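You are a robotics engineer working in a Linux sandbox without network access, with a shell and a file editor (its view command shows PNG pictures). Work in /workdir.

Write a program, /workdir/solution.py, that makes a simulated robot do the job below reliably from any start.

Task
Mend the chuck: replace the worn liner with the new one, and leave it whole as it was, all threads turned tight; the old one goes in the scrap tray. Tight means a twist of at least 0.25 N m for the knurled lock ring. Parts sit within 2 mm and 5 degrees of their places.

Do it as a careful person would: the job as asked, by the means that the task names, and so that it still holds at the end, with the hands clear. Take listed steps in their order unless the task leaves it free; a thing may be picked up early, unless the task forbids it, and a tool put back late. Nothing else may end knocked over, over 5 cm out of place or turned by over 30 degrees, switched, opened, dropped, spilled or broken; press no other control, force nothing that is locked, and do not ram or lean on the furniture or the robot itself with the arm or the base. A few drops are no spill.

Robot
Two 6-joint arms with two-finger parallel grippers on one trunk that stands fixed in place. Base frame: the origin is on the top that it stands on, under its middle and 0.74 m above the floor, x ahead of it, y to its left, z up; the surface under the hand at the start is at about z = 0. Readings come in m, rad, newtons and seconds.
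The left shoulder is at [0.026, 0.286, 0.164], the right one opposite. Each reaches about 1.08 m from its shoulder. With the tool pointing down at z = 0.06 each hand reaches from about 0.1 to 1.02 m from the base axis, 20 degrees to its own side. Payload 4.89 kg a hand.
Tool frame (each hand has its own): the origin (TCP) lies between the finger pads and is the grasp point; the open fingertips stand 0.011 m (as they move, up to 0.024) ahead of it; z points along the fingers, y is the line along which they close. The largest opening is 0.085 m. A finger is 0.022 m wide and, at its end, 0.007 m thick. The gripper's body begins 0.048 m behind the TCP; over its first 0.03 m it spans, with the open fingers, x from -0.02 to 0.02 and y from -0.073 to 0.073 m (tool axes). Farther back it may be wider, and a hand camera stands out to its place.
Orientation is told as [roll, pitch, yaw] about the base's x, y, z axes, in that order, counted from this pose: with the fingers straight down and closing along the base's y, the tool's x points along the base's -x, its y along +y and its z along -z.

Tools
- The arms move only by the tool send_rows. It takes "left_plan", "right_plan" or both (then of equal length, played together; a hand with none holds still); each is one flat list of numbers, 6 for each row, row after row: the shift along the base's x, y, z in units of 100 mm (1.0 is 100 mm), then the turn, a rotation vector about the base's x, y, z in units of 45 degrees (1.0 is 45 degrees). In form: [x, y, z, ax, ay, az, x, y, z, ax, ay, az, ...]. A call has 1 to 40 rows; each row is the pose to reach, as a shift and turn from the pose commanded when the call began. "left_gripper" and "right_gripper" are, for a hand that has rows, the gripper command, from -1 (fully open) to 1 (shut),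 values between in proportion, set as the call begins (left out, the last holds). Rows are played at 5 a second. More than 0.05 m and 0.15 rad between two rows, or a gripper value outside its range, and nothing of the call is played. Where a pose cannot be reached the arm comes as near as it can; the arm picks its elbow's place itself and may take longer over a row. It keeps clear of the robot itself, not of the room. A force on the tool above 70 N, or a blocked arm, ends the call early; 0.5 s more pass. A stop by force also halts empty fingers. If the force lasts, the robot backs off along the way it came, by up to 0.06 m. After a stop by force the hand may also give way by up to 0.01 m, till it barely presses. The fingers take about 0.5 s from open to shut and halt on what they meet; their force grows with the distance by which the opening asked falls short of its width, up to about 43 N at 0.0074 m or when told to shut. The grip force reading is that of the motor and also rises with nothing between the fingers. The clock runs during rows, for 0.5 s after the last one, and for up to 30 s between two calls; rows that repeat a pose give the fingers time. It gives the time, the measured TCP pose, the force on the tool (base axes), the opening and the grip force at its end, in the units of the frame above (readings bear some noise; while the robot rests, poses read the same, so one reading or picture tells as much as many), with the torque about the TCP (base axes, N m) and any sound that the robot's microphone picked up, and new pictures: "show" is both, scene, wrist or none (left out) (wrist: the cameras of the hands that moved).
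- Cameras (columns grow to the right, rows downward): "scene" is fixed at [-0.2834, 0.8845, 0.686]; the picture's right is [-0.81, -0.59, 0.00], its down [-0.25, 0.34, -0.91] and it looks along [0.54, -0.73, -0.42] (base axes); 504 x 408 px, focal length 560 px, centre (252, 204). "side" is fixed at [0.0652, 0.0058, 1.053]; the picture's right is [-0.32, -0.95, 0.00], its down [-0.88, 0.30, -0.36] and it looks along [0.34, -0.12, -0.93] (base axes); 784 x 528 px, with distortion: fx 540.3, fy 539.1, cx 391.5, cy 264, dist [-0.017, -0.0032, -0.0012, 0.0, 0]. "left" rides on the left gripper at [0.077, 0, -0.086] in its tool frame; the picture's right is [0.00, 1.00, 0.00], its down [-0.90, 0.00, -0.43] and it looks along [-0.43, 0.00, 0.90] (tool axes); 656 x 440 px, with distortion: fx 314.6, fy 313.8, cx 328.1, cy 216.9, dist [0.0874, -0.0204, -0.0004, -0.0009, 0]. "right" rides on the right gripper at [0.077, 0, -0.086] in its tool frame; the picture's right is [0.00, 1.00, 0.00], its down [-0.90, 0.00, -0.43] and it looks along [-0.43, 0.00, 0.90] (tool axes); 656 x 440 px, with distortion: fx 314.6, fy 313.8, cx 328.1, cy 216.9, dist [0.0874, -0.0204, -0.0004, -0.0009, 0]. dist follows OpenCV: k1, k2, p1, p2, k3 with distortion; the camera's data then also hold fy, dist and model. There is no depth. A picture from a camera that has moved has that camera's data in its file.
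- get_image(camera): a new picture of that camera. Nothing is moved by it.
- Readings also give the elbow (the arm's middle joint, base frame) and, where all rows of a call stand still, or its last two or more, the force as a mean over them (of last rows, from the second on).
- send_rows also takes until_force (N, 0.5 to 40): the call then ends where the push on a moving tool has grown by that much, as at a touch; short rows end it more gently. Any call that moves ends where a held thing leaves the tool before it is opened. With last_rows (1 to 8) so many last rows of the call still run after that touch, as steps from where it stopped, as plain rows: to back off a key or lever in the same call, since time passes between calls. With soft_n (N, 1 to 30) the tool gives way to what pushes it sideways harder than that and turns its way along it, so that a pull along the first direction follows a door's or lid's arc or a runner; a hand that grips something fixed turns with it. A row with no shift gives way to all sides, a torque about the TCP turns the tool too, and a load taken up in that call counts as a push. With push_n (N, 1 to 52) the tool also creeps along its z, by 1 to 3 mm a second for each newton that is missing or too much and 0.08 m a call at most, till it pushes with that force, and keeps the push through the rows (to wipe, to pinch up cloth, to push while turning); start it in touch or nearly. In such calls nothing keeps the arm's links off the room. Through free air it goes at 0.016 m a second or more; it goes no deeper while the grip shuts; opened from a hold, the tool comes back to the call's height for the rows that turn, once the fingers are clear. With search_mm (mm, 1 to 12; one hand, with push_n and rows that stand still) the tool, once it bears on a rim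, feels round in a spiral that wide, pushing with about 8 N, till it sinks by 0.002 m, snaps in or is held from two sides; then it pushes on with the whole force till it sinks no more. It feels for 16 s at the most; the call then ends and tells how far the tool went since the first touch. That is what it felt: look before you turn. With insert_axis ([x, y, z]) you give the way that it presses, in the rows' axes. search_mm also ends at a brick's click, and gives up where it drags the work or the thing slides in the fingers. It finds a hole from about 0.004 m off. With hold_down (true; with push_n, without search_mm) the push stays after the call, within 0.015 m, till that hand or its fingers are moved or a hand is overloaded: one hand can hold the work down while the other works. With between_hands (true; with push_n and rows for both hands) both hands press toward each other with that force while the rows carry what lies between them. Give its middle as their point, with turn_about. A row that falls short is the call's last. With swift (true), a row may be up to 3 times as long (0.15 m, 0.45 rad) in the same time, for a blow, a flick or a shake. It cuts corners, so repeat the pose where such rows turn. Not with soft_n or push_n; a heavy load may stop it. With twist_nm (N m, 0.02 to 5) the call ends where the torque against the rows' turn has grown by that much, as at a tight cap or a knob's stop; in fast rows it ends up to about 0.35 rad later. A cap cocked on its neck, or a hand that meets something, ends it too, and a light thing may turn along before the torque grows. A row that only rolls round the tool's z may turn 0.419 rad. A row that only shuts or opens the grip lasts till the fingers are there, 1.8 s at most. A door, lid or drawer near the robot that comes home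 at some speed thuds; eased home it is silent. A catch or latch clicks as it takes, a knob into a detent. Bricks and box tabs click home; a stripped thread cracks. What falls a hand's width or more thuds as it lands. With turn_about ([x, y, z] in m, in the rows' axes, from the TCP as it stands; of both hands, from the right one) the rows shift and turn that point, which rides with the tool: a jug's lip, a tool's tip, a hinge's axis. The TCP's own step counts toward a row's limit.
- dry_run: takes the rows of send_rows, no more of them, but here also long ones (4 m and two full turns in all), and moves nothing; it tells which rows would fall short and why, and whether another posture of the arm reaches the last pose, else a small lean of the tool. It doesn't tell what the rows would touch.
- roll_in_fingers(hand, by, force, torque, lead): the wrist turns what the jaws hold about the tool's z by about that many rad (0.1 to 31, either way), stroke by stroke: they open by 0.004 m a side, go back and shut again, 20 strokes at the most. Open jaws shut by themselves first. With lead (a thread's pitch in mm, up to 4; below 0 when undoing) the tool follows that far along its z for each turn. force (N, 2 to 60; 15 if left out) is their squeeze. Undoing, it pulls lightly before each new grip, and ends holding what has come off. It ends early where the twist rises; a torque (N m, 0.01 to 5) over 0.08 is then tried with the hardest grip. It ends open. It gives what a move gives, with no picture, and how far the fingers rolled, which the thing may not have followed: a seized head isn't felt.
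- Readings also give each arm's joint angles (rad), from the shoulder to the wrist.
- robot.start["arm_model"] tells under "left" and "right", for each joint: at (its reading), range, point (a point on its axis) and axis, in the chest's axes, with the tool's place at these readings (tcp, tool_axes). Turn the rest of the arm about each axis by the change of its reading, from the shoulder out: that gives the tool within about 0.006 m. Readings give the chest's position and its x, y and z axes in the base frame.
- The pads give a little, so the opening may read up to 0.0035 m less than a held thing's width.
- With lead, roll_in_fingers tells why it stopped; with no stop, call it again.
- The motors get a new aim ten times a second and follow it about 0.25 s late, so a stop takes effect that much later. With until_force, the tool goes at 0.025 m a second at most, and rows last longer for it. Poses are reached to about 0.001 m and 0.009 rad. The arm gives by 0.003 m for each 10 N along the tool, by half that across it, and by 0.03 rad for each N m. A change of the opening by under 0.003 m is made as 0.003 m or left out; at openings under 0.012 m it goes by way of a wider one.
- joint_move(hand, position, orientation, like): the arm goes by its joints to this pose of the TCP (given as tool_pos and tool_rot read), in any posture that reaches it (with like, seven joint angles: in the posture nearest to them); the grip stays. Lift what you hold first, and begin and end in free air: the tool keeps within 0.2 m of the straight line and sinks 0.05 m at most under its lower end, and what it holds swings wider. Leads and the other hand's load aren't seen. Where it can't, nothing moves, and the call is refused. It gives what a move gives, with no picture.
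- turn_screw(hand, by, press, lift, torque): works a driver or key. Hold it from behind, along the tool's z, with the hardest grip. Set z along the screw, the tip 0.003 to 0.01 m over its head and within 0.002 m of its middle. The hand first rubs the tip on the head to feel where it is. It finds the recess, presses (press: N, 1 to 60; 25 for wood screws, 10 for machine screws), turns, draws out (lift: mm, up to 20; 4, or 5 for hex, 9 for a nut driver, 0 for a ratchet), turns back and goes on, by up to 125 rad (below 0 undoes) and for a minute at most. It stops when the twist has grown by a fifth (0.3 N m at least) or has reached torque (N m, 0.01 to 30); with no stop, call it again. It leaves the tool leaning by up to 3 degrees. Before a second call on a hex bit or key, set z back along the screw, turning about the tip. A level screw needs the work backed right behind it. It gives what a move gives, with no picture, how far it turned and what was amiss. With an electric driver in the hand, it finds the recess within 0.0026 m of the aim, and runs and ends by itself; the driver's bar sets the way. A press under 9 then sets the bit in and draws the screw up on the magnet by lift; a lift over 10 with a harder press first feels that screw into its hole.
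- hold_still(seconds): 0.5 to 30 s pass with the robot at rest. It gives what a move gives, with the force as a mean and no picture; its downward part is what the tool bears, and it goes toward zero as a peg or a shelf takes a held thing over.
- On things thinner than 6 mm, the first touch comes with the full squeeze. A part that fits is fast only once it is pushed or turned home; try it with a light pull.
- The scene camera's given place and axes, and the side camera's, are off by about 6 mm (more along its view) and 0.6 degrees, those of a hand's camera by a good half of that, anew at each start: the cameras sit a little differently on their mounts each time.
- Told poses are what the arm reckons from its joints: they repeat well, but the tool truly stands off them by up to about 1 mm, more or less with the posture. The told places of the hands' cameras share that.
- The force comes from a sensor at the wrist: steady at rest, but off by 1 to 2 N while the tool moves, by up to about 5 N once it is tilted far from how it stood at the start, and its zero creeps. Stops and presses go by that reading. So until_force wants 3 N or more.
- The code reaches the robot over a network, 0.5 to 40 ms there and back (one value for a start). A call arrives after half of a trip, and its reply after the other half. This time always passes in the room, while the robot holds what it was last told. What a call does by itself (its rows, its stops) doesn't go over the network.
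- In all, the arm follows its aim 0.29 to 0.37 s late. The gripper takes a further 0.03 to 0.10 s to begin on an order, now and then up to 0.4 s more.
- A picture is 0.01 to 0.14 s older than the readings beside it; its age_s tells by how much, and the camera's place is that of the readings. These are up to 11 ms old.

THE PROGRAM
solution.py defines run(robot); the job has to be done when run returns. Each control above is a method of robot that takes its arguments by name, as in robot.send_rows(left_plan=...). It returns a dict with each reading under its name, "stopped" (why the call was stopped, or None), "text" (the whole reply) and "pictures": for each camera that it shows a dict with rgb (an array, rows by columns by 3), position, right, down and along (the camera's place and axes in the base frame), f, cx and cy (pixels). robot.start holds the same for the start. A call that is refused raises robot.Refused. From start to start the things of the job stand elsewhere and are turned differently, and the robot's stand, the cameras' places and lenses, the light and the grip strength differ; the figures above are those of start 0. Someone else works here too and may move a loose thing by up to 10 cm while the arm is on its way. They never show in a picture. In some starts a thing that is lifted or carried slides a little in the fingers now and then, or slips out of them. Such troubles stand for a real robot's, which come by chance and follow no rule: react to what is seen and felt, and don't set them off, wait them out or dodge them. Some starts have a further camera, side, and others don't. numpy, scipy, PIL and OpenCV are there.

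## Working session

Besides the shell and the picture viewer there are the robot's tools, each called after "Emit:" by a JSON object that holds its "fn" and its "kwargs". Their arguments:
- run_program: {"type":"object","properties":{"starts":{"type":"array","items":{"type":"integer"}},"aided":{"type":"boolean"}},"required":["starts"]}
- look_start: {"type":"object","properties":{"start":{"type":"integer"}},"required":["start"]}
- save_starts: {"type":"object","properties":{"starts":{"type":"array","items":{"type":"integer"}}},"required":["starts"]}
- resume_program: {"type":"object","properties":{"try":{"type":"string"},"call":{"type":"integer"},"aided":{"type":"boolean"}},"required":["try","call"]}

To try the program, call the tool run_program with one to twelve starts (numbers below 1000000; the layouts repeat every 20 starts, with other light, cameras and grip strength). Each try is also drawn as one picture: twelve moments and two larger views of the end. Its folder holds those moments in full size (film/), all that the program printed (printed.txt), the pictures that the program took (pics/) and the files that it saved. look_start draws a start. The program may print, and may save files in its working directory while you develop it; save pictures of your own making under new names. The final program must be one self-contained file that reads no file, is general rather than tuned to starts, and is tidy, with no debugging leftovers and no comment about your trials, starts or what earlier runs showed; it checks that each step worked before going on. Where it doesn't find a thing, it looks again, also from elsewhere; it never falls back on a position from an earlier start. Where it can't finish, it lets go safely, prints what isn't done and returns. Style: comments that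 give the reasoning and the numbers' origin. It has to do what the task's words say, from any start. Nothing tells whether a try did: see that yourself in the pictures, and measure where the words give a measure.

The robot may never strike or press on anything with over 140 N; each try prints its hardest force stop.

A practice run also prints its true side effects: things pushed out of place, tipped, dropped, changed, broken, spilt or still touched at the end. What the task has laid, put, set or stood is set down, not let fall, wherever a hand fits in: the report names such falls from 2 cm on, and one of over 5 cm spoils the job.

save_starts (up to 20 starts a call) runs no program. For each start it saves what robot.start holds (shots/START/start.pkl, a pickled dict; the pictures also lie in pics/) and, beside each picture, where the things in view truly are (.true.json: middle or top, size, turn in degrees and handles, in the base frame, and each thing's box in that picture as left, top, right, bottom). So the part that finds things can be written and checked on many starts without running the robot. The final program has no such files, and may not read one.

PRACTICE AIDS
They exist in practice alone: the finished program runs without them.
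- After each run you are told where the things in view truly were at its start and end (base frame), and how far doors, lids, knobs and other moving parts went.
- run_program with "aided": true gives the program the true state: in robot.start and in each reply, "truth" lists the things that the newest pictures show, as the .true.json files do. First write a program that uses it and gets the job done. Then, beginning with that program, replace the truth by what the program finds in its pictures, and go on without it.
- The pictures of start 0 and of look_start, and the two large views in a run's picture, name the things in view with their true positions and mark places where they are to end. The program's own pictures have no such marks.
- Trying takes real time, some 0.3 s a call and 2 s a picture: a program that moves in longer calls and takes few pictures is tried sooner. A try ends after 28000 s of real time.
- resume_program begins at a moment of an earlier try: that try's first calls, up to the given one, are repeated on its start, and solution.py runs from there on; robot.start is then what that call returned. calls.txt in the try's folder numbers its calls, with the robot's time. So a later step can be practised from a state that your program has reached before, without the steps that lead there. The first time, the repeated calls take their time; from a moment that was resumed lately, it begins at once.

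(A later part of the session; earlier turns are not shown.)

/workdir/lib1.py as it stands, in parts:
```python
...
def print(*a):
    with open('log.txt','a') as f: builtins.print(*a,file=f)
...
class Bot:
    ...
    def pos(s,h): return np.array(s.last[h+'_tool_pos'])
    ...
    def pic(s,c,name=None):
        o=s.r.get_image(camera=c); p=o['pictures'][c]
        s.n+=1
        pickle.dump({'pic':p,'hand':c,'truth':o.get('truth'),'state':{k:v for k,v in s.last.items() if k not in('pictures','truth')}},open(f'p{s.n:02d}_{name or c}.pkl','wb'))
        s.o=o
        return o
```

```bash
cd /workdir; cat > crop.py <<'E'
import glob,pickle,cv2,numpy as np,sys
rows=[]
for pat in sys.argv[1:]:
    ims=[]
    for d in sorted(glob.glob('runs/00[89]_start*'))[0:17:2]+['runs/008_start19']:
        f=sorted(glob.glob(d+'/p*_'+pat.split(':')[0]+'.pkl'))
        k=int(pat.split(':')[1])
        if len(f)>k: im=pickle.load(open(f[k],'rb'))['pic']['rgb'][150:400,230:426,::-1].copy()
        else: im=np.zeros((250,196,3),np.uint8)
        cv2.putText(im,d.split('start')[1],(2,14),0,0.5,(0,0,255),1); ims.append(im)
    rows.append(np.hstack(ims))
cv2.imwrite('g.png',np.vstack(rows))
E
python3 crop.py cal_left:6 held_collar_over:0 at_worn:0 held_new_near:0 seated_collar:0 held_ring_near:0
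```

```text
(no output)
```

View /workdir/g.png

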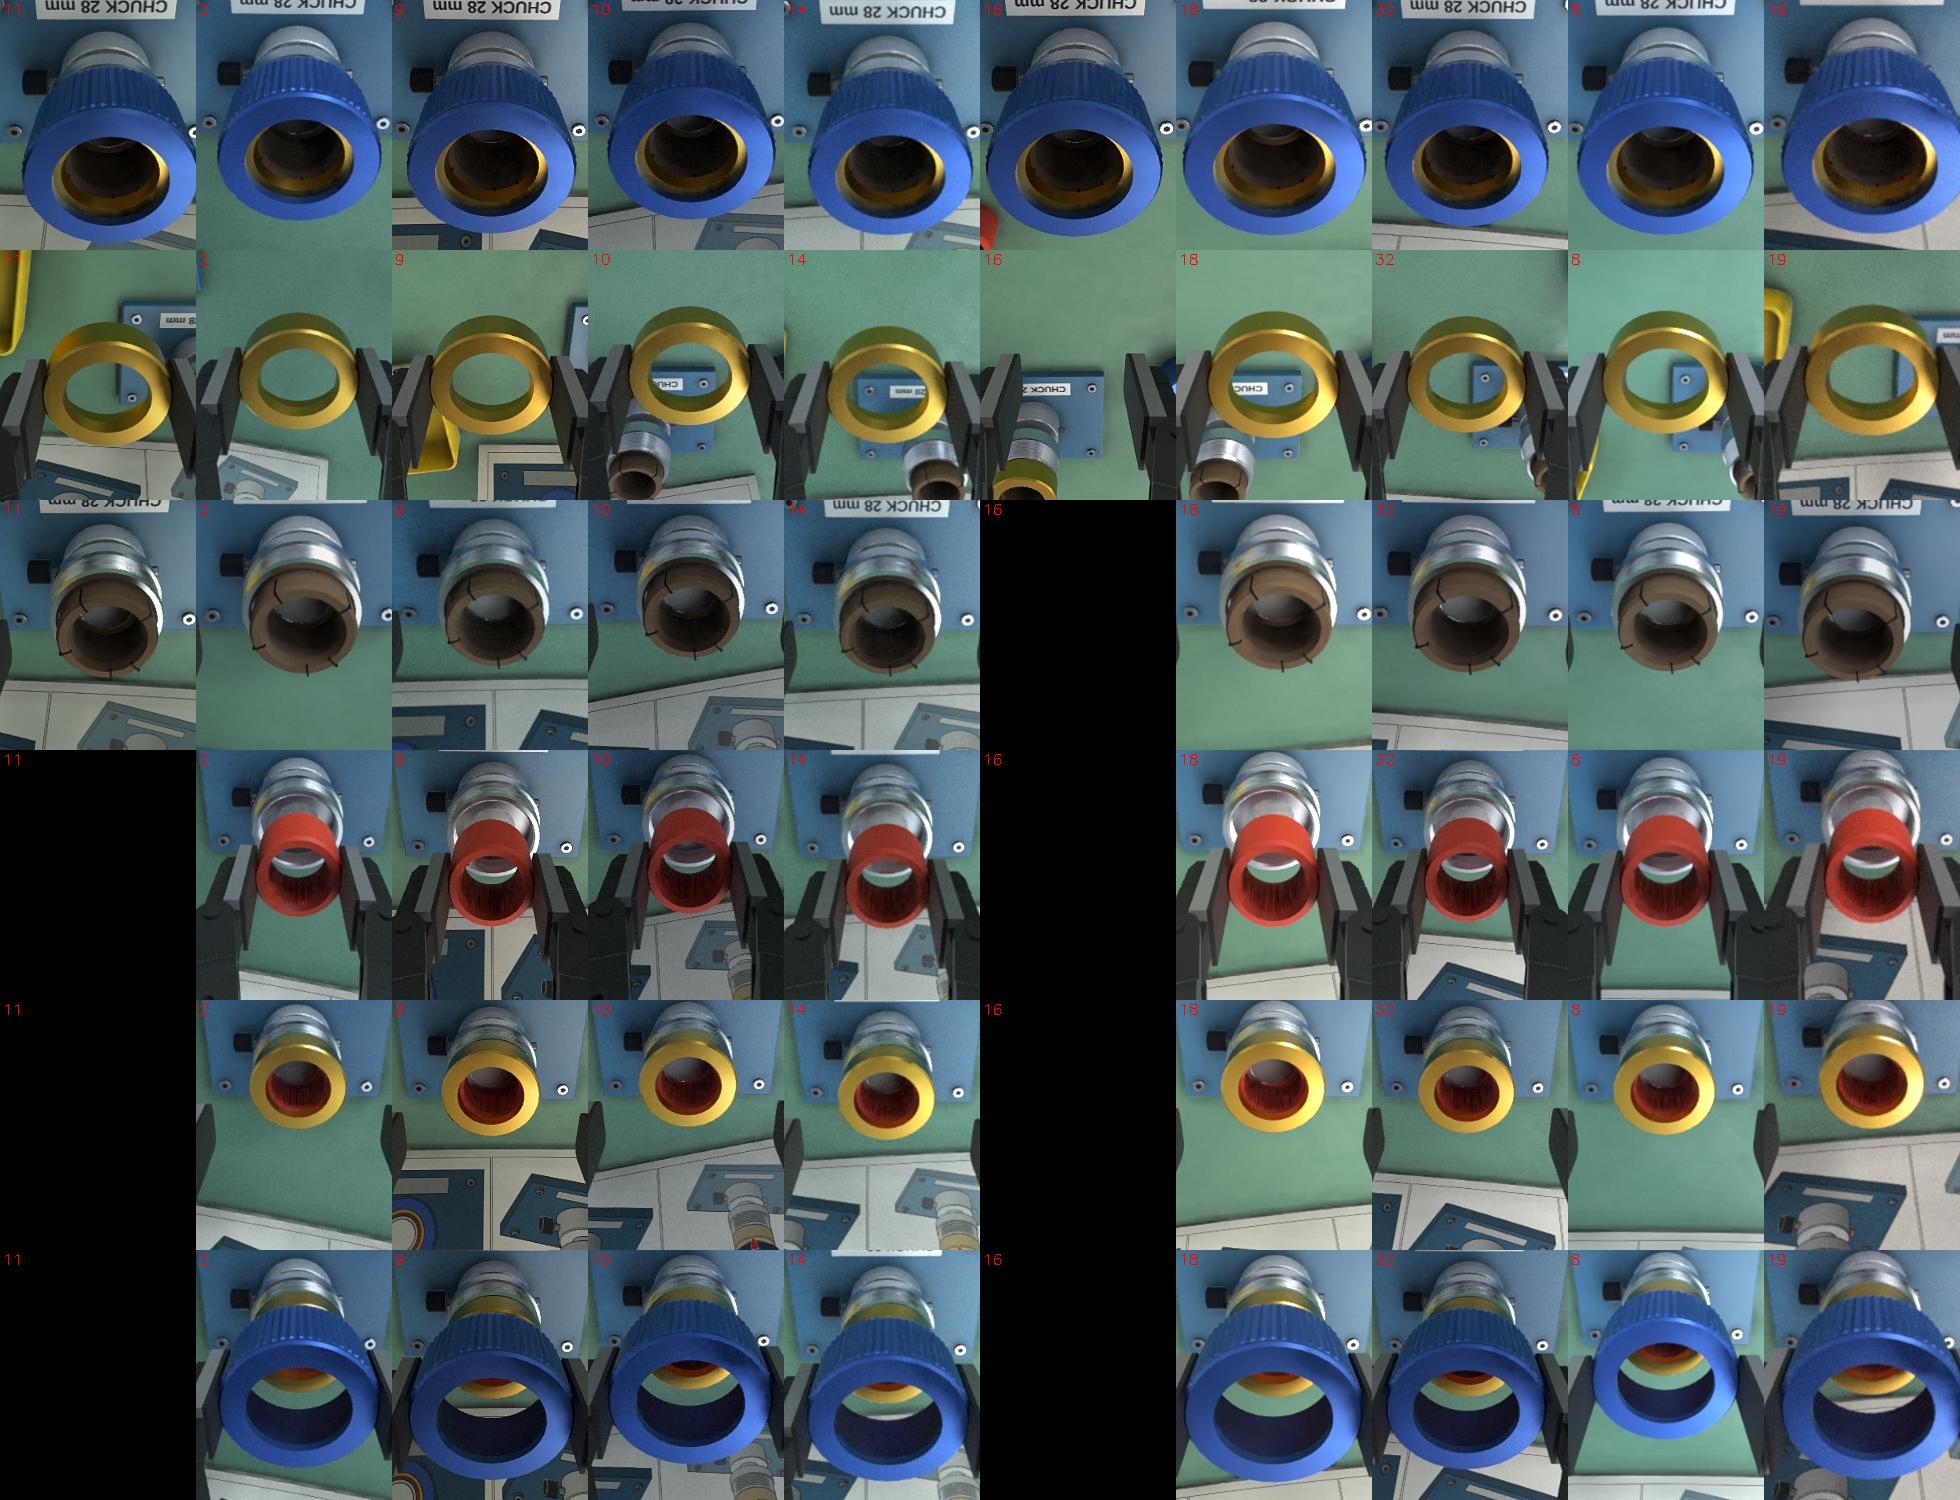

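```bash
cd /workdir; cat > cstat.py <<'E'
import glob,pickle,cv2,numpy as np
def proj(p,P):
    d=np.asarray(P)-p['position']; z=d@p['along']; x=d@p['right']/z; y=d@p['down']/z
    k1,k2,p1,p2,k3=p['dist']; r2=x*x+y*y; g=1+k1*r2+k2*r2*r2
    return np.stack([(x*g+2*p1*x*y+p2*(r2+2*x*x))*p['f']+p['cx'],(y*g+p1*(r2+2*y*y)+2*p2*x*y)*p['fy']+p['cy']],-1)
def logc(rgb):
    a=np.log(cv2.GaussianBlur(rgb.astype(np.float32),(0,0),0.8)+6); return np.stack([a[...,0]-a[...,1],a[...,2]-a[...,1],a[...,1]],-1)
acc={}
def add(n,L,p,P,ref):
    uv=np.round(proj(p,P)).astype(int); ok=(uv[:,0]>=0)&(uv[:,0]<656)&(uv[:,1]>=0)&(uv[:,1]<440); uv=uv[ok]
    acc.setdefault(n,[]).append(L[uv[:,1],uv[:,0]]-ref)
def circ(c,r,z,a0=0,a1=2*np.pi): 
    a=np.linspace(a0,a1,60); return np.c_[c[0]+r*np.cos(a),c[1]+r*np.sin(a),np.full(60,z)]
def T(d,n):
    t=[x for x in d['truth'] if x['name']==n]; return t[0] if t else None
refs=[]
for run in sorted(glob.glob('runs/00[789]_start*')):
    for f in sorted(glob.glob(run+'/p*.pkl')):
        d=pickle.load(open(f,'rb')); p=d['pic']
        if 'dist' not in p or 'lost' in f: continue
        L=logc(p['rgb']); g=(L[...,0]<-0.1)&(L[...,1]<0.08)&(L[...,1]-L[...,0]<0.45)&(L[...,2]>3.7)
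        ref=np.median(L[g],0); refs.append(np.r_[ref,g.mean()])
        acc.setdefault('table',[]).append(L[g][::500]-ref)
        c=T(d,'knurled lock ring')
        if 'cal_' in f and abs(d['state'][d['hand']+'_tool_rot'][2])<0.1:
            c=c['centre']; add('ringtop',L,p,circ(c,0.0235,0.09),ref); add('ringside',L,p,circ(c,0.029,0.075,2.5,3.8),ref)
            add('plate',L,p,np.r_[circ(c,0.046,0.01,0.9,1.2),circ(c,0.046,0.01,1.9,2.2),circ(c,0.046,0.01,-2.2,-1.9)],ref)
        if 'hover_ring' in f or 'near_ring' in f:
            c=c['centre']; add('ringtop2',L,p,circ(c,0.0235,0.03),ref); add('ringside2',L,p,circ(c,0.029,0.015,2.5,3.8),ref); add('ringin',L,p,circ(c,0.025,0.012,-.6,.6),ref)
        if '_at_collar' in f:
            t=T(d,'brass collar'); c=t['centre']; add('collartop',L,p,circ(c,0.0205,c[2]+.008),ref); add('collarside',L,p,circ(c,0.0245,c[2]-0.002,2.7,3.6),ref)
        if '_at_new' in f:
            c=T(d,'new liner')['centre']; add('new',L,p,np.r_[circ(c,0.017,c[2]+.012),circ(c,0.02,c[2],2.5,3.8),circ(c,0.014,c[2],-.6,.6)],ref)
        if '_at_worn' in f:
            c=T(d,'worn liner')['centre']; add('worn',L,p,np.r_[circ(c,0.017,c[2]+.012),circ(c,0.02,c[2]+.007,2.5,3.8)],ref);add('wornin',L,p,circ(c,0.014,c[2],-.6,.6),ref)
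        if 'parked_worn' in f:
            c=T(d,'scrap tray')['top']; add('trayfloor',L,p,circ(c,0.033,0.004,-1.5,1.5),ref)
        if 'cal_' in f:
            acc.setdefault('finger',[]).append(L[400:430:6,20:100:8].reshape(-1,3)-ref)
np.set_printoptions(precision=2,suppress=True,linewidth=200)
print('refs',np.percentile(np.array(refs),[0,2,50,98,100],axis=0).T)
for n,v in acc.items():
    v=np.vstack(v); q=[2,10,50,90,98]
    print(f'{n:10s} rg',np.percentile(v[:,0],q),'bg',np.percentile(v[:,1],q),'b-r',np.percentile(v[:,1]-v[:,0],q),'lum',np.percentile(v[:,2],q))
im=np.full((800,800,3),255,np.uint8)
cols={'table':(0,160,0),'ringtop':(255,0,0),'ringside':(255,0,128),'ringtop2':(255,0,0),'ringside2':(200,0,200),'ringin':(90,0,0),'plate':(200,200,0),'collartop':(0,160,255),'collarside':(0,128,128),'new':(0,0,255),'worn':(20,60,120),'wornin':(0,20,60),'trayfloor':(0,230,230),'finger':(128,128,128)}
for n,v in acc.items():
    v=np.vstack(v)
    for a in v[::max(1,len(v)//1500)]: cv2.circle(im,(int(250+a[0]*250),int(330-a[1]*250)),1,cols[n],-1)
for t in np.arange(-2,2.5,0.5):
    cv2.line(im,(int(250+t*250),0),(int(250+t*250),800),(200,200,200)); cv2.line(im,(0,int(330-t*250)),(800,int(330-t*250)),(200,200,200))
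    cv2.putText(im,str(t),(int(250+t*250),12),0,0.4,0); cv2.putText(im,str(t),(0,int(330-t*250)),0,0.4,0)
cv2.imwrite('g.png',im)
E
python3 cstat.py
```

```text
refs [[-0.42 -0.4  -0.33 -0.26 -0.23]
 [-0.21 -0.19 -0.12 -0.04 -0.02]
 [ 4.55  4.68  4.92  5.21  5.3 ]
 [ 0.4   0.49  0.67  0.85  0.9 ]]
table      rg [-0.06 -0.04  0.    0.07  0.23] bg [-0.06 -0.02  0.    0.03  0.13] b-r [-0.13 -0.05 -0.    0.03  0.05] lum [-1.09 -0.35  0.    0.16  0.24]
ringtop    rg [-0.2  -0.17 -0.13 -0.02  0.29] bg [0.01 0.44 0.71 0.76 0.77] b-r [-0.19  0.44  0.85  0.92  0.95] lum [-0.8  -0.63 -0.34  0.01  0.16]
ringside   rg [-0.32 -0.26 -0.12  0.08  0.19] bg [0.24 0.4  0.63 0.7  0.73] b-r [0.05 0.34 0.76 0.95 1.02] lum [-0.94 -0.83 -0.6  -0.29 -0.07]
plate      rg [-0.3  -0.18 -0.11  0.06  0.09] bg [0.26 0.28 0.36 0.67 0.73] b-r [0.19 0.23 0.51 0.84 0.99] lum [-0.74 -0.6  -0.17  0.02  0.09]
finger     rg [0.12 0.18 0.24 0.28 0.3 ] bg [0.01 0.07 0.12 0.15 0.18] b-r [-0.23 -0.18 -0.12 -0.07 -0.02] lum [-2.   -1.63 -1.21 -0.94 -0.65]
collartop  rg [-0.    0.05  0.49  0.52  0.55] bg [-0.73 -0.69 -0.63 -0.01  0.05] b-r [-1.26 -1.21 -1.11 -0.06 -0.  ] lum [-1.   -0.3   0.02  0.55  0.72]
collarside rg [0.02 0.16 0.26 0.45 0.52] bg [-0.77 -0.72 -0.57 -0.15  0.13] b-r [-1.21 -1.06 -0.86 -0.29 -0.01] lum [-0.63 -0.56 -0.45  0.    0.35]
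worn       rg [-0.01  0.3   0.46  0.48  0.49] bg [-0.12 -0.11 -0.07  0.    0.13] b-r [-0.59 -0.58 -0.53 -0.22  0.  ] lum [-1.52 -1.21 -0.61 -0.29 -0.03]
wornin     rg [0.4  0.43 0.46 0.49 0.51] bg [-0.1  -0.07 -0.04 -0.01  0.01] b-r [-0.57 -0.54 -0.5  -0.46 -0.45] lum [-2.07 -1.97 -1.65 -1.19 -0.99]
trayfloor  rg [0.44 0.45 0.47 0.49 0.5 ] bg [-0.92 -0.83 -0.72 -0.58 -0.29] b-r [-1.4  -1.31 -1.19 -1.05 -0.78] lum [-0.4  -0.25 -0.05  0.05  0.08]
new        rg [0.02 0.81 1.27 1.52 1.65] bg [-0.23 -0.17 -0.1  -0.01  0.01] b-r [-1.81 -1.66 -1.38 -0.83 -0.02] lum [-2.33 -2.11 -0.91 -0.4   0.  ]
ringtop2   rg [-0.19 -0.17 -0.14 -0.02  0.15] bg [0.01 0.35 0.71 0.75 0.77] b-r [-0.06  0.37  0.85  0.92  0.95] lum [-1.34 -0.58 -0.32  0.02  0.16]
ringside2  rg [-0.33 -0.27 -0.19 -0.07 -0.02] bg [0.02 0.19 0.52 0.7  0.73] b-r [0.04 0.26 0.74 0.87 0.96] lum [-0.98 -0.89 -0.71 -0.39 -0.19]
ringin     rg [-0.63 -0.54 -0.37 -0.12  0.18] bg [0.1  0.57 0.67 0.74 0.78] b-r [-0.1   0.78  1.03  1.21  1.34] lum [-1.65 -1.51 -1.19 -0.18 -0.04]
```

View /workdir/g.png

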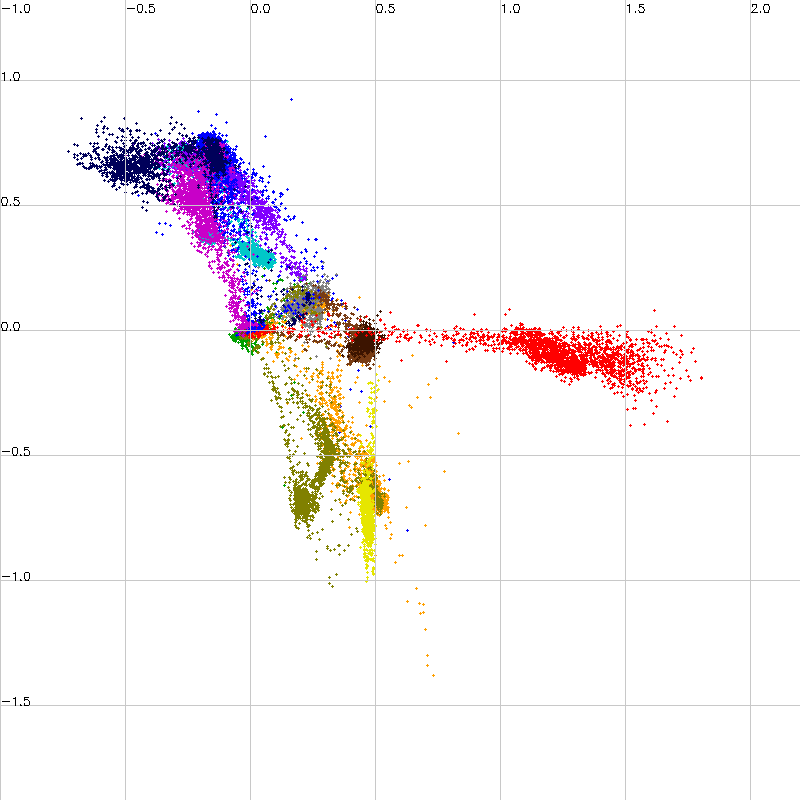

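```bash
cd /workdir; cat > v0.py <<'E'
import numpy as np, cv2, pickle, glob
from scipy.spatial.transform import Rotation as Rot
from scipy.optimize import least_squares
from scipy.ndimage import map_coordinates
R0=np.diag([-1.,1.,-1.])
def rmat(rpy): return Rot.from_euler('xyz',rpy).as_matrix()@R0
def T(d,n):
    n={'ring':'knurled lock ring','collar':'brass collar','worn':'worn liner','new':'new liner','tray':'scrap tray'}.get(n,n)
    t=[x for x in d['truth'] if x['name']==n]; return t[0] if t else None
class Shot:
    def __init__(s,pic,mount=np.zeros(6)):
        s.rgb=pic['rgb']; s.K=np.array([[pic['f'],0,pic['cx']],[0,pic.get('fy',pic['f']),pic['cy']],[0,0,1.]])
        s.dist=np.array(pic.get('dist',np.zeros(5)),float); s.f=pic['f']
        s.told=np.array(pic['position'],float); U,_,V=np.linalg.svd(np.column_stack([pic['right'],pic['down'],pic['along']])); s.told_axes=U@V
        s.set_mount(mount)
        a=np.log(cv2.GaussianBlur(s.rgb.astype(np.float32),(0,0),0.8)+6)
        rg,bg,lum=a[...,0]-a[...,1],a[...,2]-a[...,1],a[...,1]
        g=(rg<-0.15)&(bg<0.05)&(bg-rg<0.4)&(bg>-0.35)&(lum>3.7)
        rg,bg,lum=rg-np.median(rg[g]),bg-np.median(bg[g]),lum-np.median(lum[g])
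        s.ch=rg,bg,lum
        s.masks={'table':(abs(rg)<0.12)&(abs(bg)<0.11),
                 'ring':(bg-rg>0.56)&(bg>0.33),
                 'collar':(bg<-0.32)&(rg<0.75),
                 'new':(rg>0.75)&(bg>-0.45),
                 'worn':(rg>0.36)&(rg<0.62)&(bg<0.04)&(bg>-0.22),
                 'plate':(bg>0.2)&(bg-rg>0.12)&(bg-rg<0.56),
                 'paper':(abs(rg-0.28)<0.12)&(abs(bg-0.1)<0.12)&(lum>-0.3)}
    def set_mount(s,m):
        s.pos=s.told+s.told_axes@m[:3]; s.axes=s.told_axes@Rot.from_rotvec(m[3:]).as_matrix()
    def flat(s,P):
        d=(np.asarray(P)-s.pos)@s.axes; return s.f*d[...,:2]/np.maximum(d[...,2:],1e-3)
    def pix(s,P):
        q=s.flat(P).reshape(-1,2)/s.f
        return cv2.projectPoints(np.c_[q,np.ones(len(q))],np.zeros(3),np.zeros(3),s.K,s.dist)[0][:,0]
    def undist(s,uv): return s.f*cv2.undistortPoints(np.asarray(uv,float).reshape(-1,1,2),s.K,s.dist)[:,0]
    def onplane(s,uv,z):
        q=s.undist(uv)/s.f; d=np.c_[q,np.ones(len(q))]@s.axes.T; return s.pos+d*((z-s.pos[2])/d[:,2:])
    def blobs(s,n,minarea=40):
        m=cv2.morphologyEx(s.masks[n].astype(np.uint8),cv2.MORPH_OPEN,np.ones((3,3),np.uint8))
        m=cv2.morphologyEx(m,cv2.MORPH_CLOSE,np.ones((3,3),np.uint8))
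        k,lab,st,cen=cv2.connectedComponentsWithStats(m)
        return [lab==i for i in range(1,k) if st[i,4]>=minarea]
    def edges(s,blob):
        m=blob.astype(np.uint8)
        cs=[c[:,0] for c in cv2.findContours(m,cv2.RETR_LIST,cv2.CHAIN_APPROX_NONE)[0] if len(c)>15]
        p=np.vstack(cs); H,W=m.shape
        p=p[(p[:,0]>3)&(p[:,0]<W-4)&(p[:,1]>3)&(p[:,1]<H-4)]
        sm=cv2.GaussianBlur(m.astype(np.float32),(0,0),2.0); gy,gx=np.gradient(sm)
        n=-np.c_[gx[p[:,1],p[:,0]],gy[p[:,1],p[:,0]]]; n/=np.linalg.norm(n,axis=1,keepdims=True)+1e-9
        t=np.arange(-3,4.01,0.25); q=p[:,None]+t[None,:,None]*n[:,None]
        prof=np.stack([map_coordinates(s.rgb[...,c].astype(np.float32),[q[...,1],q[...,0]],order=1,mode='nearest') for c in range(3)],-1)
        g=np.linalg.norm(prof[:,4:]-prof[:,:-4],axis=-1); tm=t[2:-2]
        g=g*np.exp(-((tm-0.5)/3)**2)
        k=g.argmax(1); w=np.maximum(g-0.6*g.max(1,keepdims=True),0)*(abs(tm-tm[k][:,None])<1.3)+1e-9
        off=(w*tm).sum(1)/w.sum(1)
        return s.undist(p+off[:,None]*n)
ANG=np.linspace(0,2*np.pi,48,endpoint=False); UNIT=np.c_[np.cos(ANG),np.sin(ANG),0*ANG]*1.0014
def circles(prof,c,axis):
    x=np.cross([0.6,0.8,0.01],axis); x/=np.linalg.norm(x); B=np.array([x,np.cross(axis,x),axis])
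    return np.array([c+(UNIT*r+[0,0,z])@B for r,z in prof])
def outside(poly,p):
    e=np.roll(poly,-1,0)-poly; n=np.c_[e[:,1],-e[:,0]]; n/=np.linalg.norm(n,axis=1,keepdims=True)+1e-12
    d=(n*poly).sum(1); sg=np.sign((d-n@poly.mean(0)).sum())
    return (sg*(p@n.T-d)).max(1)
def dists(sh,shape,c,axis,p):
    q=sh.flat(circles(shape[0],c,axis)).reshape(-1,2)
    do=outside(q[cv2.convexHull(q.astype(np.float32),returnPoints=False)[:,0]],p)
    dh=np.max([outside(k,p) for k in sh.flat(circles(shape[1],c,axis))],0)
    return do,-dh
def resid(sh,shape,c,axis,p):
    do,dh=dists(sh,shape,c,axis,p); return np.maximum(do,dh)
def shape(R,H,ct,cb,r1,d1,r2,r3,mounted=False):
    o=[(R-ct,H/2),(R,H/2-ct),(R,-H/2+cb),(R-cb,-H/2)]
    h=[(r1,H/2),(r2,H/2-d1)]+([] if mounted else [(r3,-H/2)])
    return o,h
def draw(sh,shp,c,axis,p,sc=3):
    im=cv2.resize(sh.rgb[:,:,::-1],None,fx=sc,fy=sc,interpolation=cv2.INTER_CUBIC).copy()
    for prof,col in zip(shp,((0,255,255),(255,255,0))):
        for k in circles(prof,c,axis): cv2.polylines(im,[np.round(((sh.pix(k)+0.5)*sc-0.5)*8).astype(np.int32)],True,col,1,cv2.LINE_AA,3)
    if p is not None:
        uv=cv2.projectPoints(np.c_[p/sh.f,np.ones(len(p))],np.zeros(3),np.zeros(3),sh.K,sh.dist)[0][:,0]
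        for u in uv: cv2.circle(im,tuple(np.round((u+0.5)*sc-0.5).astype(int)),1,(0,0,255),-1)
    u=sh.pix(c[None])[0]*sc; x0=int(np.clip(u[0]-110*sc,0,im.shape[1]-220*sc)); y0=int(np.clip(u[1]-105*sc,0,im.shape[0]-210*sc))
    return im[y0:y0+210*sc,x0:x0+220*sc]
def load(f): return pickle.load(open(f,'rb'))
def near_blob(sh,n,c):
    u=sh.pix(np.array(c)[None])[0]; best=None
    for b in sh.blobs(n,150):
        ys,xs=np.nonzero(b); d=np.hypot(xs.mean()-u[0],ys.mean()-u[1])
        if d<50 and (best is None or b.sum()>best.sum()): best=b
    return best
UP=np.array([0,0,1.])
E
cat > t1.py <<'E'
from v0 import *
np.set_printoptions(precision=2,suppress=True,linewidth=200)
out={}; ims=[]
for run in sorted(glob.glob('runs/00[89]_start*')):
  for h in ('left',):
    ds=[load(f) for f in sorted(glob.glob(run+f'/p*_cal_{h}.pkl'))]
    C=np.array(T(ds[0],'ring')['centre']); S=[Shot(d['pic']) for d in ds]; E=[s.edges(near_blob(s,'ring',C))[::2] for s in S]
    def f(x,prior=True):
        shp=shape(0.029+x[9]*1e-3,0.03,0.0015+x[10]*1e-3,0.001+x[11]*1e-3,0.018+x[12]*1e-3,0.0035+x[13]*1e-3,0.018+x[12]*1e-3,0.025,True)
        r=[]
        for s,e in zip(S,E):
            s.set_mount(x[:6]*1e-3); r.append(resid(s,shp,C+x[6:9]*1e-3,UP,e))
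        f.shp=shp
        return np.r_[np.concatenate(r),x[:3]/3,x[3:6]/5,x[8],x[9:]/2]
    x=np.zeros(14)
    for fs in (4,1,0.5): x=least_squares(f,x,loss='cauchy',f_scale=fs,diff_step=None,x_scale=1,max_nfev=15).x
    r=f(x); print(run[-8:],h,x,'med',np.median(abs(r)).round(2),(abs(r)<1).mean().round(2))
    if len(ims)<6: ims+= [draw(S[k],f.shp,C+x[6:9]*1e-3,UP,E[k]) for k in (1,3,6)]
cv2.imwrite('g.png',np.vstack([np.hstack(ims[:3]),np.hstack(ims[3:6])]))
E
time python3 t1.py
```

```text
_start11 left [  0.54  -2.57   2.68  -4.06 -19.41  51.08  -0.61  -0.15  -0.1   -0.19   0.57   1.56   1.03  -2.71] med 0.39 0.82
_start19 left [ -0.47  -5.43  31.31   0.12 -17.9   27.06  -0.59   0.87 -24.28  -0.54   0.76   1.99   0.89  -2.32] med 0.43 0.77
8_start2 left [-1.63  1.31 -4.43 -0.85 -0.55 -0.16  0.62 -0.84  0.03 -0.26  1.32  0.7   1.29  0.87] med 0.45 0.76
8_start7 left [-3.55  0.62 -0.95  0.83  0.78 -0.41  0.47  0.3  -0.05 -0.25  0.62  1.67  0.93 -2.87] med 0.31 0.84
8_start9 left [ 0.08 -0.71 -2.66  1.01 -2.84  2.21 -0.2   0.64  0.08 -0.21  0.47  1.87  0.93 -3.  ] med 0.33 0.81
9_start0 left [ 1.17 -0.22 -1.97  4.75  3.43  0.18 -0.68 -0.04  0.16 -0.3   0.62  1.7   0.92 -2.87] med 0.36 0.77
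_start10 left [  2.07   4.39  -2.29   3.29 -16.44  50.67   0.02   0.67  -0.23  -0.46  -0.09   2.51   0.82  -4.13] med 0.36 0.81
_start13 left [-0.78 -0.06  3.96 -3.68  4.39  0.96 -0.96  0.79  0.29 -0.36  0.63  1.84  0.93 -2.64] med 0.33 0.84
_start14 left [-2.03 -3.71 -4.52 -1.29 -0.06 -2.91 -0.25  1.32 -0.06 -0.22  0.79  1.54  1.08 -2.39] med 0.33 0.85
_start15 left [-1.07 -1.79 -1.05  0.19 -1.24 -2.9   0.84  0.3   4.18 -0.3   0.73  1.32  1.08 -2.3 ] med 0.39 0.82
_start16 left [  2.06   6.82 -13.13  -1.87   0.8    0.02  -0.58   0.41  16.97  -0.19   0.73   1.69   0.95  -2.83] med 0.32 0.85
_start17 left [-3.06  3.66 -3.34 -1.89 -0.07  0.06 -0.48 -0.   -0.15 -0.26  0.54  1.67  0.96 -2.83] med 0.4 0.81
_start18 left [  1.05 -11.89  34.84   0.61  -2.29  11.48  -0.14   0.88 -32.17  -0.27   0.87   1.6    0.97  -2.53] med 0.36 0.83
9_start3 left [  1.68  15.64 -23.01  -5.96  -1.8   20.5   -0.23  -0.1   35.13  -0.3    0.76   1.51   1.03  -2.33] med 0.41 0.79
_start32 left [ 1.15 -0.11 -4.41 -3.07  2.79 -0.28  0.06 -0.04 -0.02 -0.36  0.63  1.85  0.92 -2.69] med 0.36 0.85
9_start6 left [  0.55   7.08 -23.78   0.42   5.75  -0.9    0.56  -0.19  21.14  -0.37   0.48   1.55   0.97  -2.57] med 0.39 0.79
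9_start8 left [-0.09  1.74  3.11  7.97  2.48  0.39 -0.8  -0.33  0.08 -0.38  0.65  1.82  0.91 -2.6 ] med 0.34 0.82
real	0m25.494s
user	0m47.599s
sys	0m0.397s
```

View /workdir/g.png

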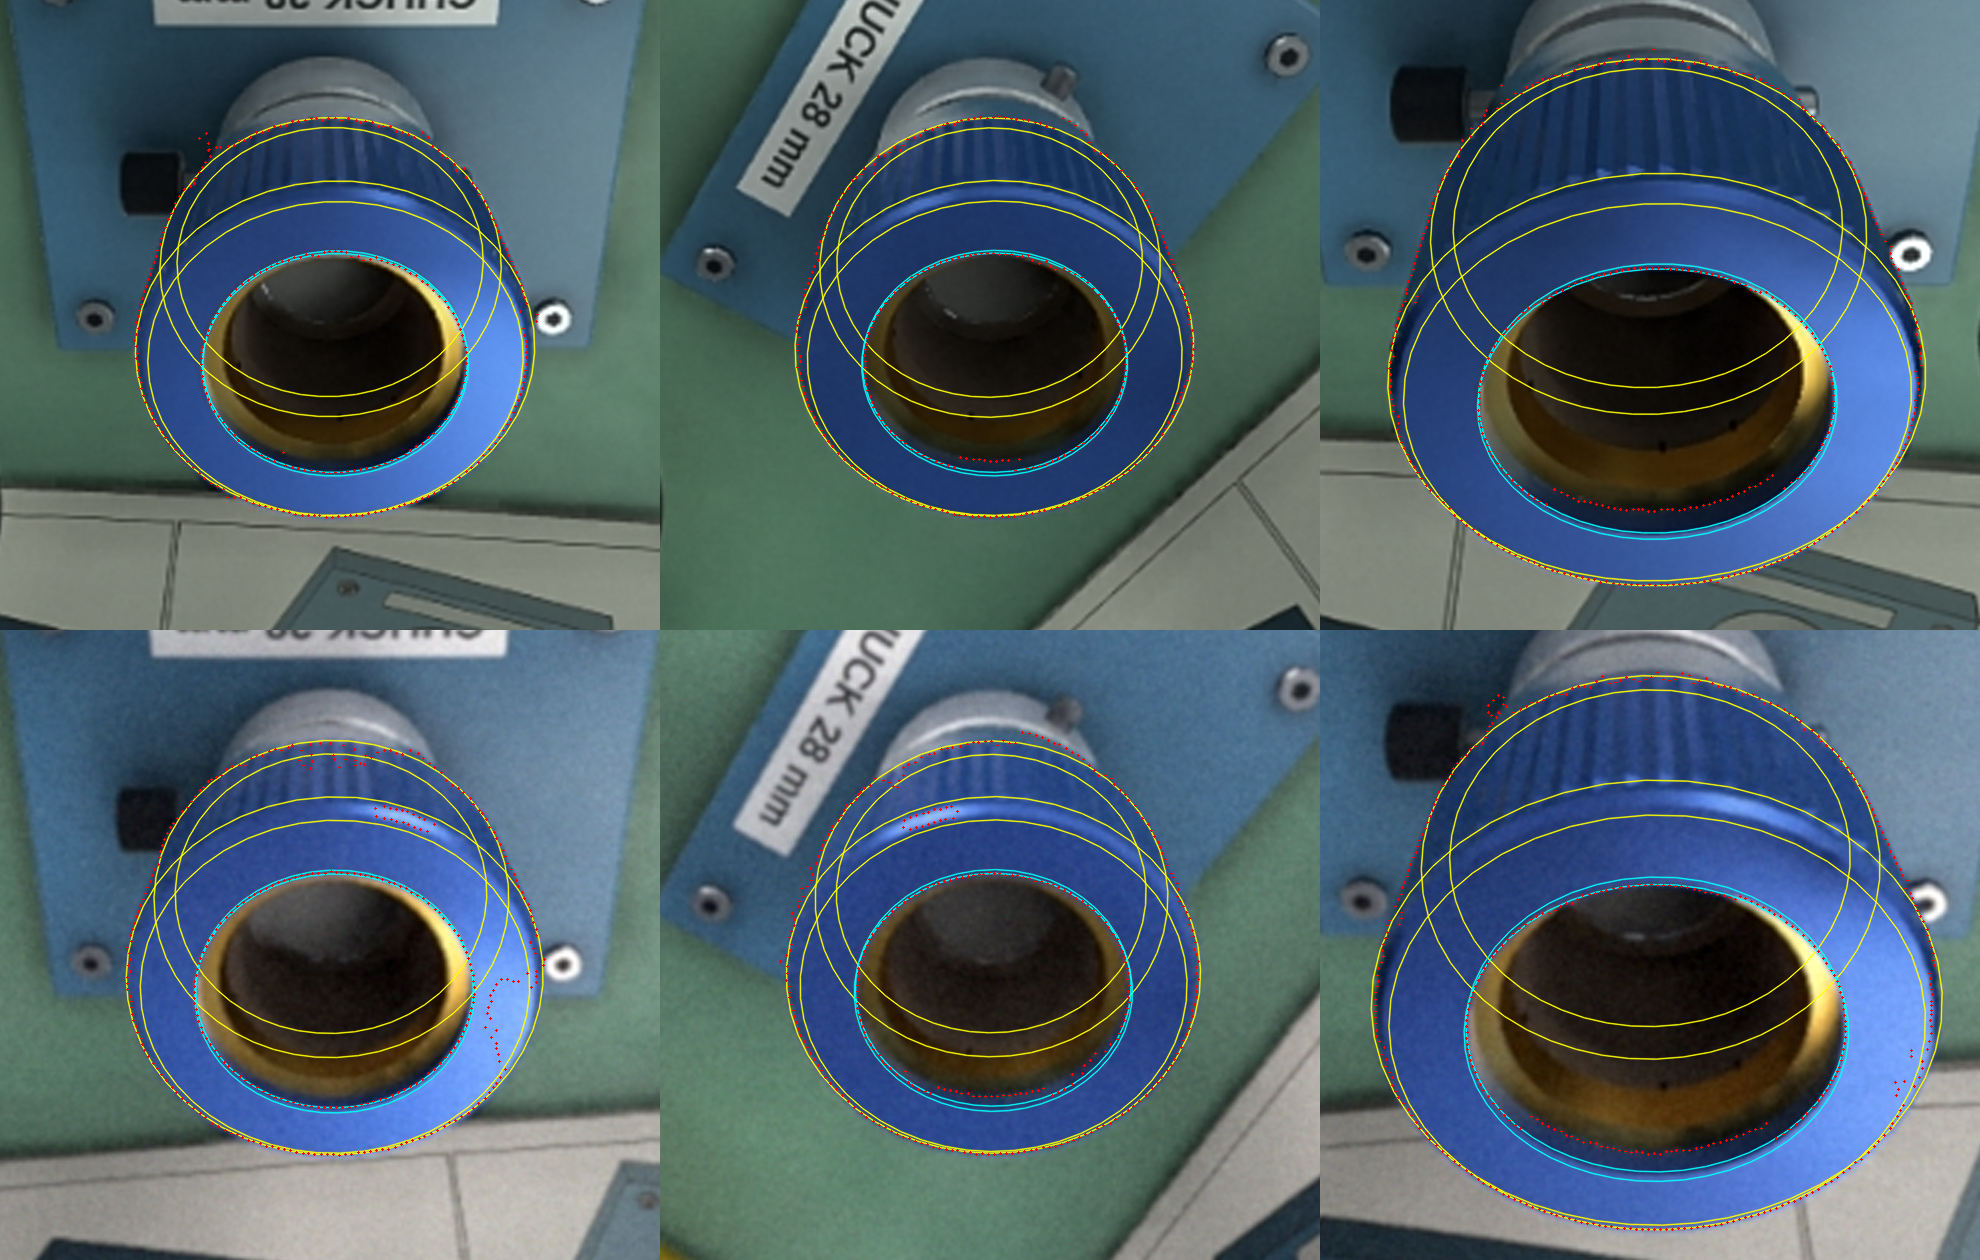

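```bash
cd /workdir; export OMP_NUM_THREADS=1 OPENBLAS_NUM_THREADS=1; cat >> v0.py <<'E'
def resid(sh,shape,c,axis,p):
    q=sh.flat(circles(shape[0],c,axis)).reshape(-1,2)
    do=outside(q[cv2.convexHull(q.astype(np.float32),returnPoints=False)[:,0]],p)
    hs=[outside(k,p) for k in sh.flat(circles(shape[1],c,axis))]
    r=np.array([do,-np.max(hs,0),-hs[0]])
    return r[abs(r).argmin(0),np.arange(len(p))]
def solve(res,sigma,scales=(6,3,1.5,0.7),n=3):
    sigma=np.asarray(sigma,float); x=np.zeros(len(sigma))
    for s in scales:
        for it in range(n):
            r=res(x*sigma); J=np.column_stack([(res((x+d)*sigma)-r)/1e-3 for d in np.eye(len(x))*1e-3])
            w=(abs(J).max(1)<300)/(1+(r/s)**2)**1.5/4.0
            x=x-np.linalg.solve(J.T@(J*w[:,None])+np.eye(len(x)),J.T@(w*r)+x)
    return x*sigma,res(x*sigma)
RING_M=shape(0.0287,0.03,0.0021,0.0025,0.0189,0.0035,0.0189,0.025,True)
def calib(run,h,idx=None):
    ds=[load(f) for f in sorted(glob.glob(run+f'/p*_cal_{h}.pkl'))]
    if idx: ds=[ds[i] for i in idx]
    C=np.array(T(ds[0],'ring')['centre']); S=[Shot(d['pic']) for d in ds]; E=[s.edges(near_blob(s,'ring',C))[::2] for s in S]
    def f(x):
        r=[]
        for s,e in zip(S,E):
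            s.set_mount(x[:6]); r.append(resid(s,RING_M,C+[x[6],x[7],0],UP,e))
        return np.concatenate(r)
    x,r=solve(f,[.003]*3+[.005]*3+[.01]*2,(10,5,3,1.5,0.7))
    return x,r,C+[x[6],x[7],0]
E
cat > t2.py <<'E'
from v0 import *
np.set_printoptions(precision=2,suppress=True,linewidth=200)
out={}
for run in sorted(glob.glob('runs/00[89]_start*')):
  for h in ('left','right'):
    x,r,C=calib(run,h); out[run,h]=(x,C)
    x2,_,_=calib(run,h,[0,2,4,6])
    print(run[-8:],h[0],x*1e3,'med',np.median(abs(r)).round(2),(abs(r)<1).mean().round(2),'4 views:',(x2-x)[[0,1,2,6,7]]*1e3)
pickle.dump(out,open('cal.pkl','wb'))
E
time python3 t2.py
```

```text
_start11 l [-3.61 -2.12  3.01 -2.73  3.57  2.89 -0.61 -0.17] med 0.46 0.84 4 views: [ 0.39 -0.19  0.03 -0.14  0.08]
_start11 r [-0.51  2.28 -2.58  0.85  6.75  2.87 -0.1  -0.36] med 0.39 0.81 4 views: [ 0.18 -0.06  0.11  0.01  0.06]
_start19 l [-2.67  4.61  8.54 -3.   -4.64 -0.93 -0.55  0.82] med 0.52 0.73 4 views: [-0.05  0.13  0.1   0.09  0.11]
_start19 r [ 2.98 -2.35  1.84  2.31 -1.98 -1.81 -0.11  0.08] med 0.44 0.78 4 views: [-0.04  0.04 -0.06  0.01 -0.04]
8_start2 l [-1.64  1.48 -4.67 -2.54 -0.63  0.17  0.64 -0.9 ] med 0.4 0.82 4 views: [ 0.   -0.07 -0.04  0.    0.08]
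8_start2 r [-2.79  2.1   7.58  2.38 -0.96 -0.03 -0.83 -0.6 ] med 0.44 0.77 4 views: [ 0.02  0.04  0.11 -0.04  0.02]
8_start7 l [-3.45  0.6  -0.91  0.07  0.25  0.87  0.49  0.29] med 0.36 0.87 4 views: [ 0.03 -0.06 -0.07 -0.01  0.  ]
8_start7 r [-2.82  4.43  3.8  -1.65  4.66  3.17  0.51 -0.28] med 0.58 0.66 4 views: [-0.11 -0.12  0.21 -0.09  0.07]
8_start9 l [-0.23 -0.66 -2.27  1.2  -1.18 -0.17 -0.2   0.62] med 0.41 0.82 4 views: [-0.01 -0.04  0.07  0.02  0.07]
8_start9 r [-2.57  2.02 -1.03  1.52  1.69  1.03  0.09 -0.08] med 0.55 0.66 4 views: [ 0.14  0.08  0.    0.06 -0.01]
9_start0 l [ 1.25 -0.41 -1.87  3.67  2.97  0.97 -0.66 -0.04] med 0.38 0.8 4 views: [ 0.   -0.    0.03  0.01 -0.04]
9_start0 r [ 0.81  0.8   6.39  2.66  3.36  1.5  -0.29  0.67] med 0.45 0.73 4 views: [-0.05 -0.01 -0.06  0.   -0.04]
_start10 l [-1.76  3.76 -2.59  0.59  5.45  3.51  0.03  0.65] med 0.44 0.82 4 views: [-0.08  0.14  0.03 -0.02  0.04]
_start10 r [ 3.05 -2.83  3.25  4.29  0.63 -1.05  0.49  0.38] med 0.58 0.71 4 views: [-0.02  0.07 -0.01  0.06 -0.11]
_start13 l [-0.64 -0.3   3.96 -4.71  3.41  1.99 -0.92  0.77] med 0.43 0.82 4 views: [-0.03  0.04  0.01  0.04 -0.  ]
_start13 r [-0.66 -0.79  0.33  5.37  0.89  0.87  0.86  0.16] med 0.54 0.74 4 views: [-0.06  0.06 -0.05  0.06 -0.09]
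_start14 l [-1.86 -3.46 -4.47 -1.15 -0.93 -0.24 -0.25  1.3 ] med 0.43 0.82 4 views: [ 0.03  0.03 -0.06  0.01  0.03]
_start14 r [ 0.03  4.86  0.41 -3.53  8.97  4.4   0.34  0.43] med 0.44 0.78 4 views: [ 0.17  0.08 -0.13  0.09 -0.04]
_start15 l [-0.96 -3.48  2.74 -0.25 -1.76 -0.84  0.88  0.29] med 0.5 0.78 4 views: [-0.03  0.11  0.01  0.04  0.08]
_start15 r [-4.48  2.46 -3.61 -1.98 -1.31  0.34  0.57 -0.43] med 0.45 0.74 4 views: [ 0.12  0.04  0.    0.05 -0.04]
_start16 l [ 2.04 -0.48  2.27 -2.78  0.86 -0.27 -0.55  0.41] med 0.4 0.86 4 views: [ 0.05  0.03 -0.05 -0.02  0.05]
_start16 r [-1.92 -0.07  3.7  -0.61  0.48  0.85  0.39  0.7 ] med 0.39 0.83 4 views: [-0.08 -0.05  0.02  0.   -0.04]
_start17 l [-3.05  3.79 -3.29 -1.92 -0.16  0.69 -0.47 -0.01] med 0.43 0.83 4 views: [-0.21 -0.23  0.28 -0.04 -0.08]
_start17 r [ 0.38  4.08 -2.08  4.53  6.15  2.63 -0.2   0.45] med 0.55 0.73 4 views: [-0.09 -0.02 -0.03  0.01 -0.03]
_start18 l [ 0.12  1.86  5.54 -0.84  2.96  1.78 -0.17  0.81] med 0.4 0.83 4 views: [ 0.29  0.04 -0.08 -0.07  0.02]
_start18 r [-1.34  3.12  7.19  0.04 -2.62 -0.9   0.56  0.24] med 0.42 0.78 4 views: [ 0.06 -0.   -0.    0.08 -0.04]
9_start3 l [ 0.44  0.46  8.66 -7.19  5.22  2.86 -0.18 -0.07] med 0.51 0.73 4 views: [-0.08  0.05  0.05  0.03  0.09]
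9_start3 r [-0.63 -1.26 -0.49 -2.67  2.    1.41 -0.08  0.17] med 0.56 0.75 4 views: [ 0.1   0.06  0.01  0.09 -0.02]
_start32 l [ 1.19 -0.3  -4.78 -4.53  2.56  0.75  0.05 -0.04] med 0.43 0.82 4 views: [ 0.02 -0.09 -0.07 -0.04  0.02]
_start32 r [ 1.22  2.39  7.65  6.27  3.31  0.78 -0.13 -0.08] med 0.45 0.81 4 views: [ 0.02  0.09  0.01  0.01 -0.07]
9_start6 l [ 0.67 -1.93 -4.88  0.4   5.07  2.1   0.55 -0.26] med 0.49 0.76 4 views: [-0.   -0.44  0.38  0.03 -0.03]
9_start6 r [ 0.64  0.59  3.21  1.36 -0.37 -0.4   0.42 -0.61] med 0.45 0.77 4 views: [ 0.03 -0.07  0.09  0.04 -0.01]
9_start8 l [-0.02  1.42  2.83  5.83  1.99  0.99 -0.76 -0.33] med 0.42 0.81 4 views: [-0.04 -0.03 -0.1   0.03  0.06]
9_start8 r [ 0.17  0.52 -0.54  6.43 -1.82 -0.61 -0.26  0.43] med 0.43 0.77 4 views: [-0.04  0.07 -0.01  0.02 -0.05]
real	0m27.151s
user	0m26.446s
sys	0m0.453s
```

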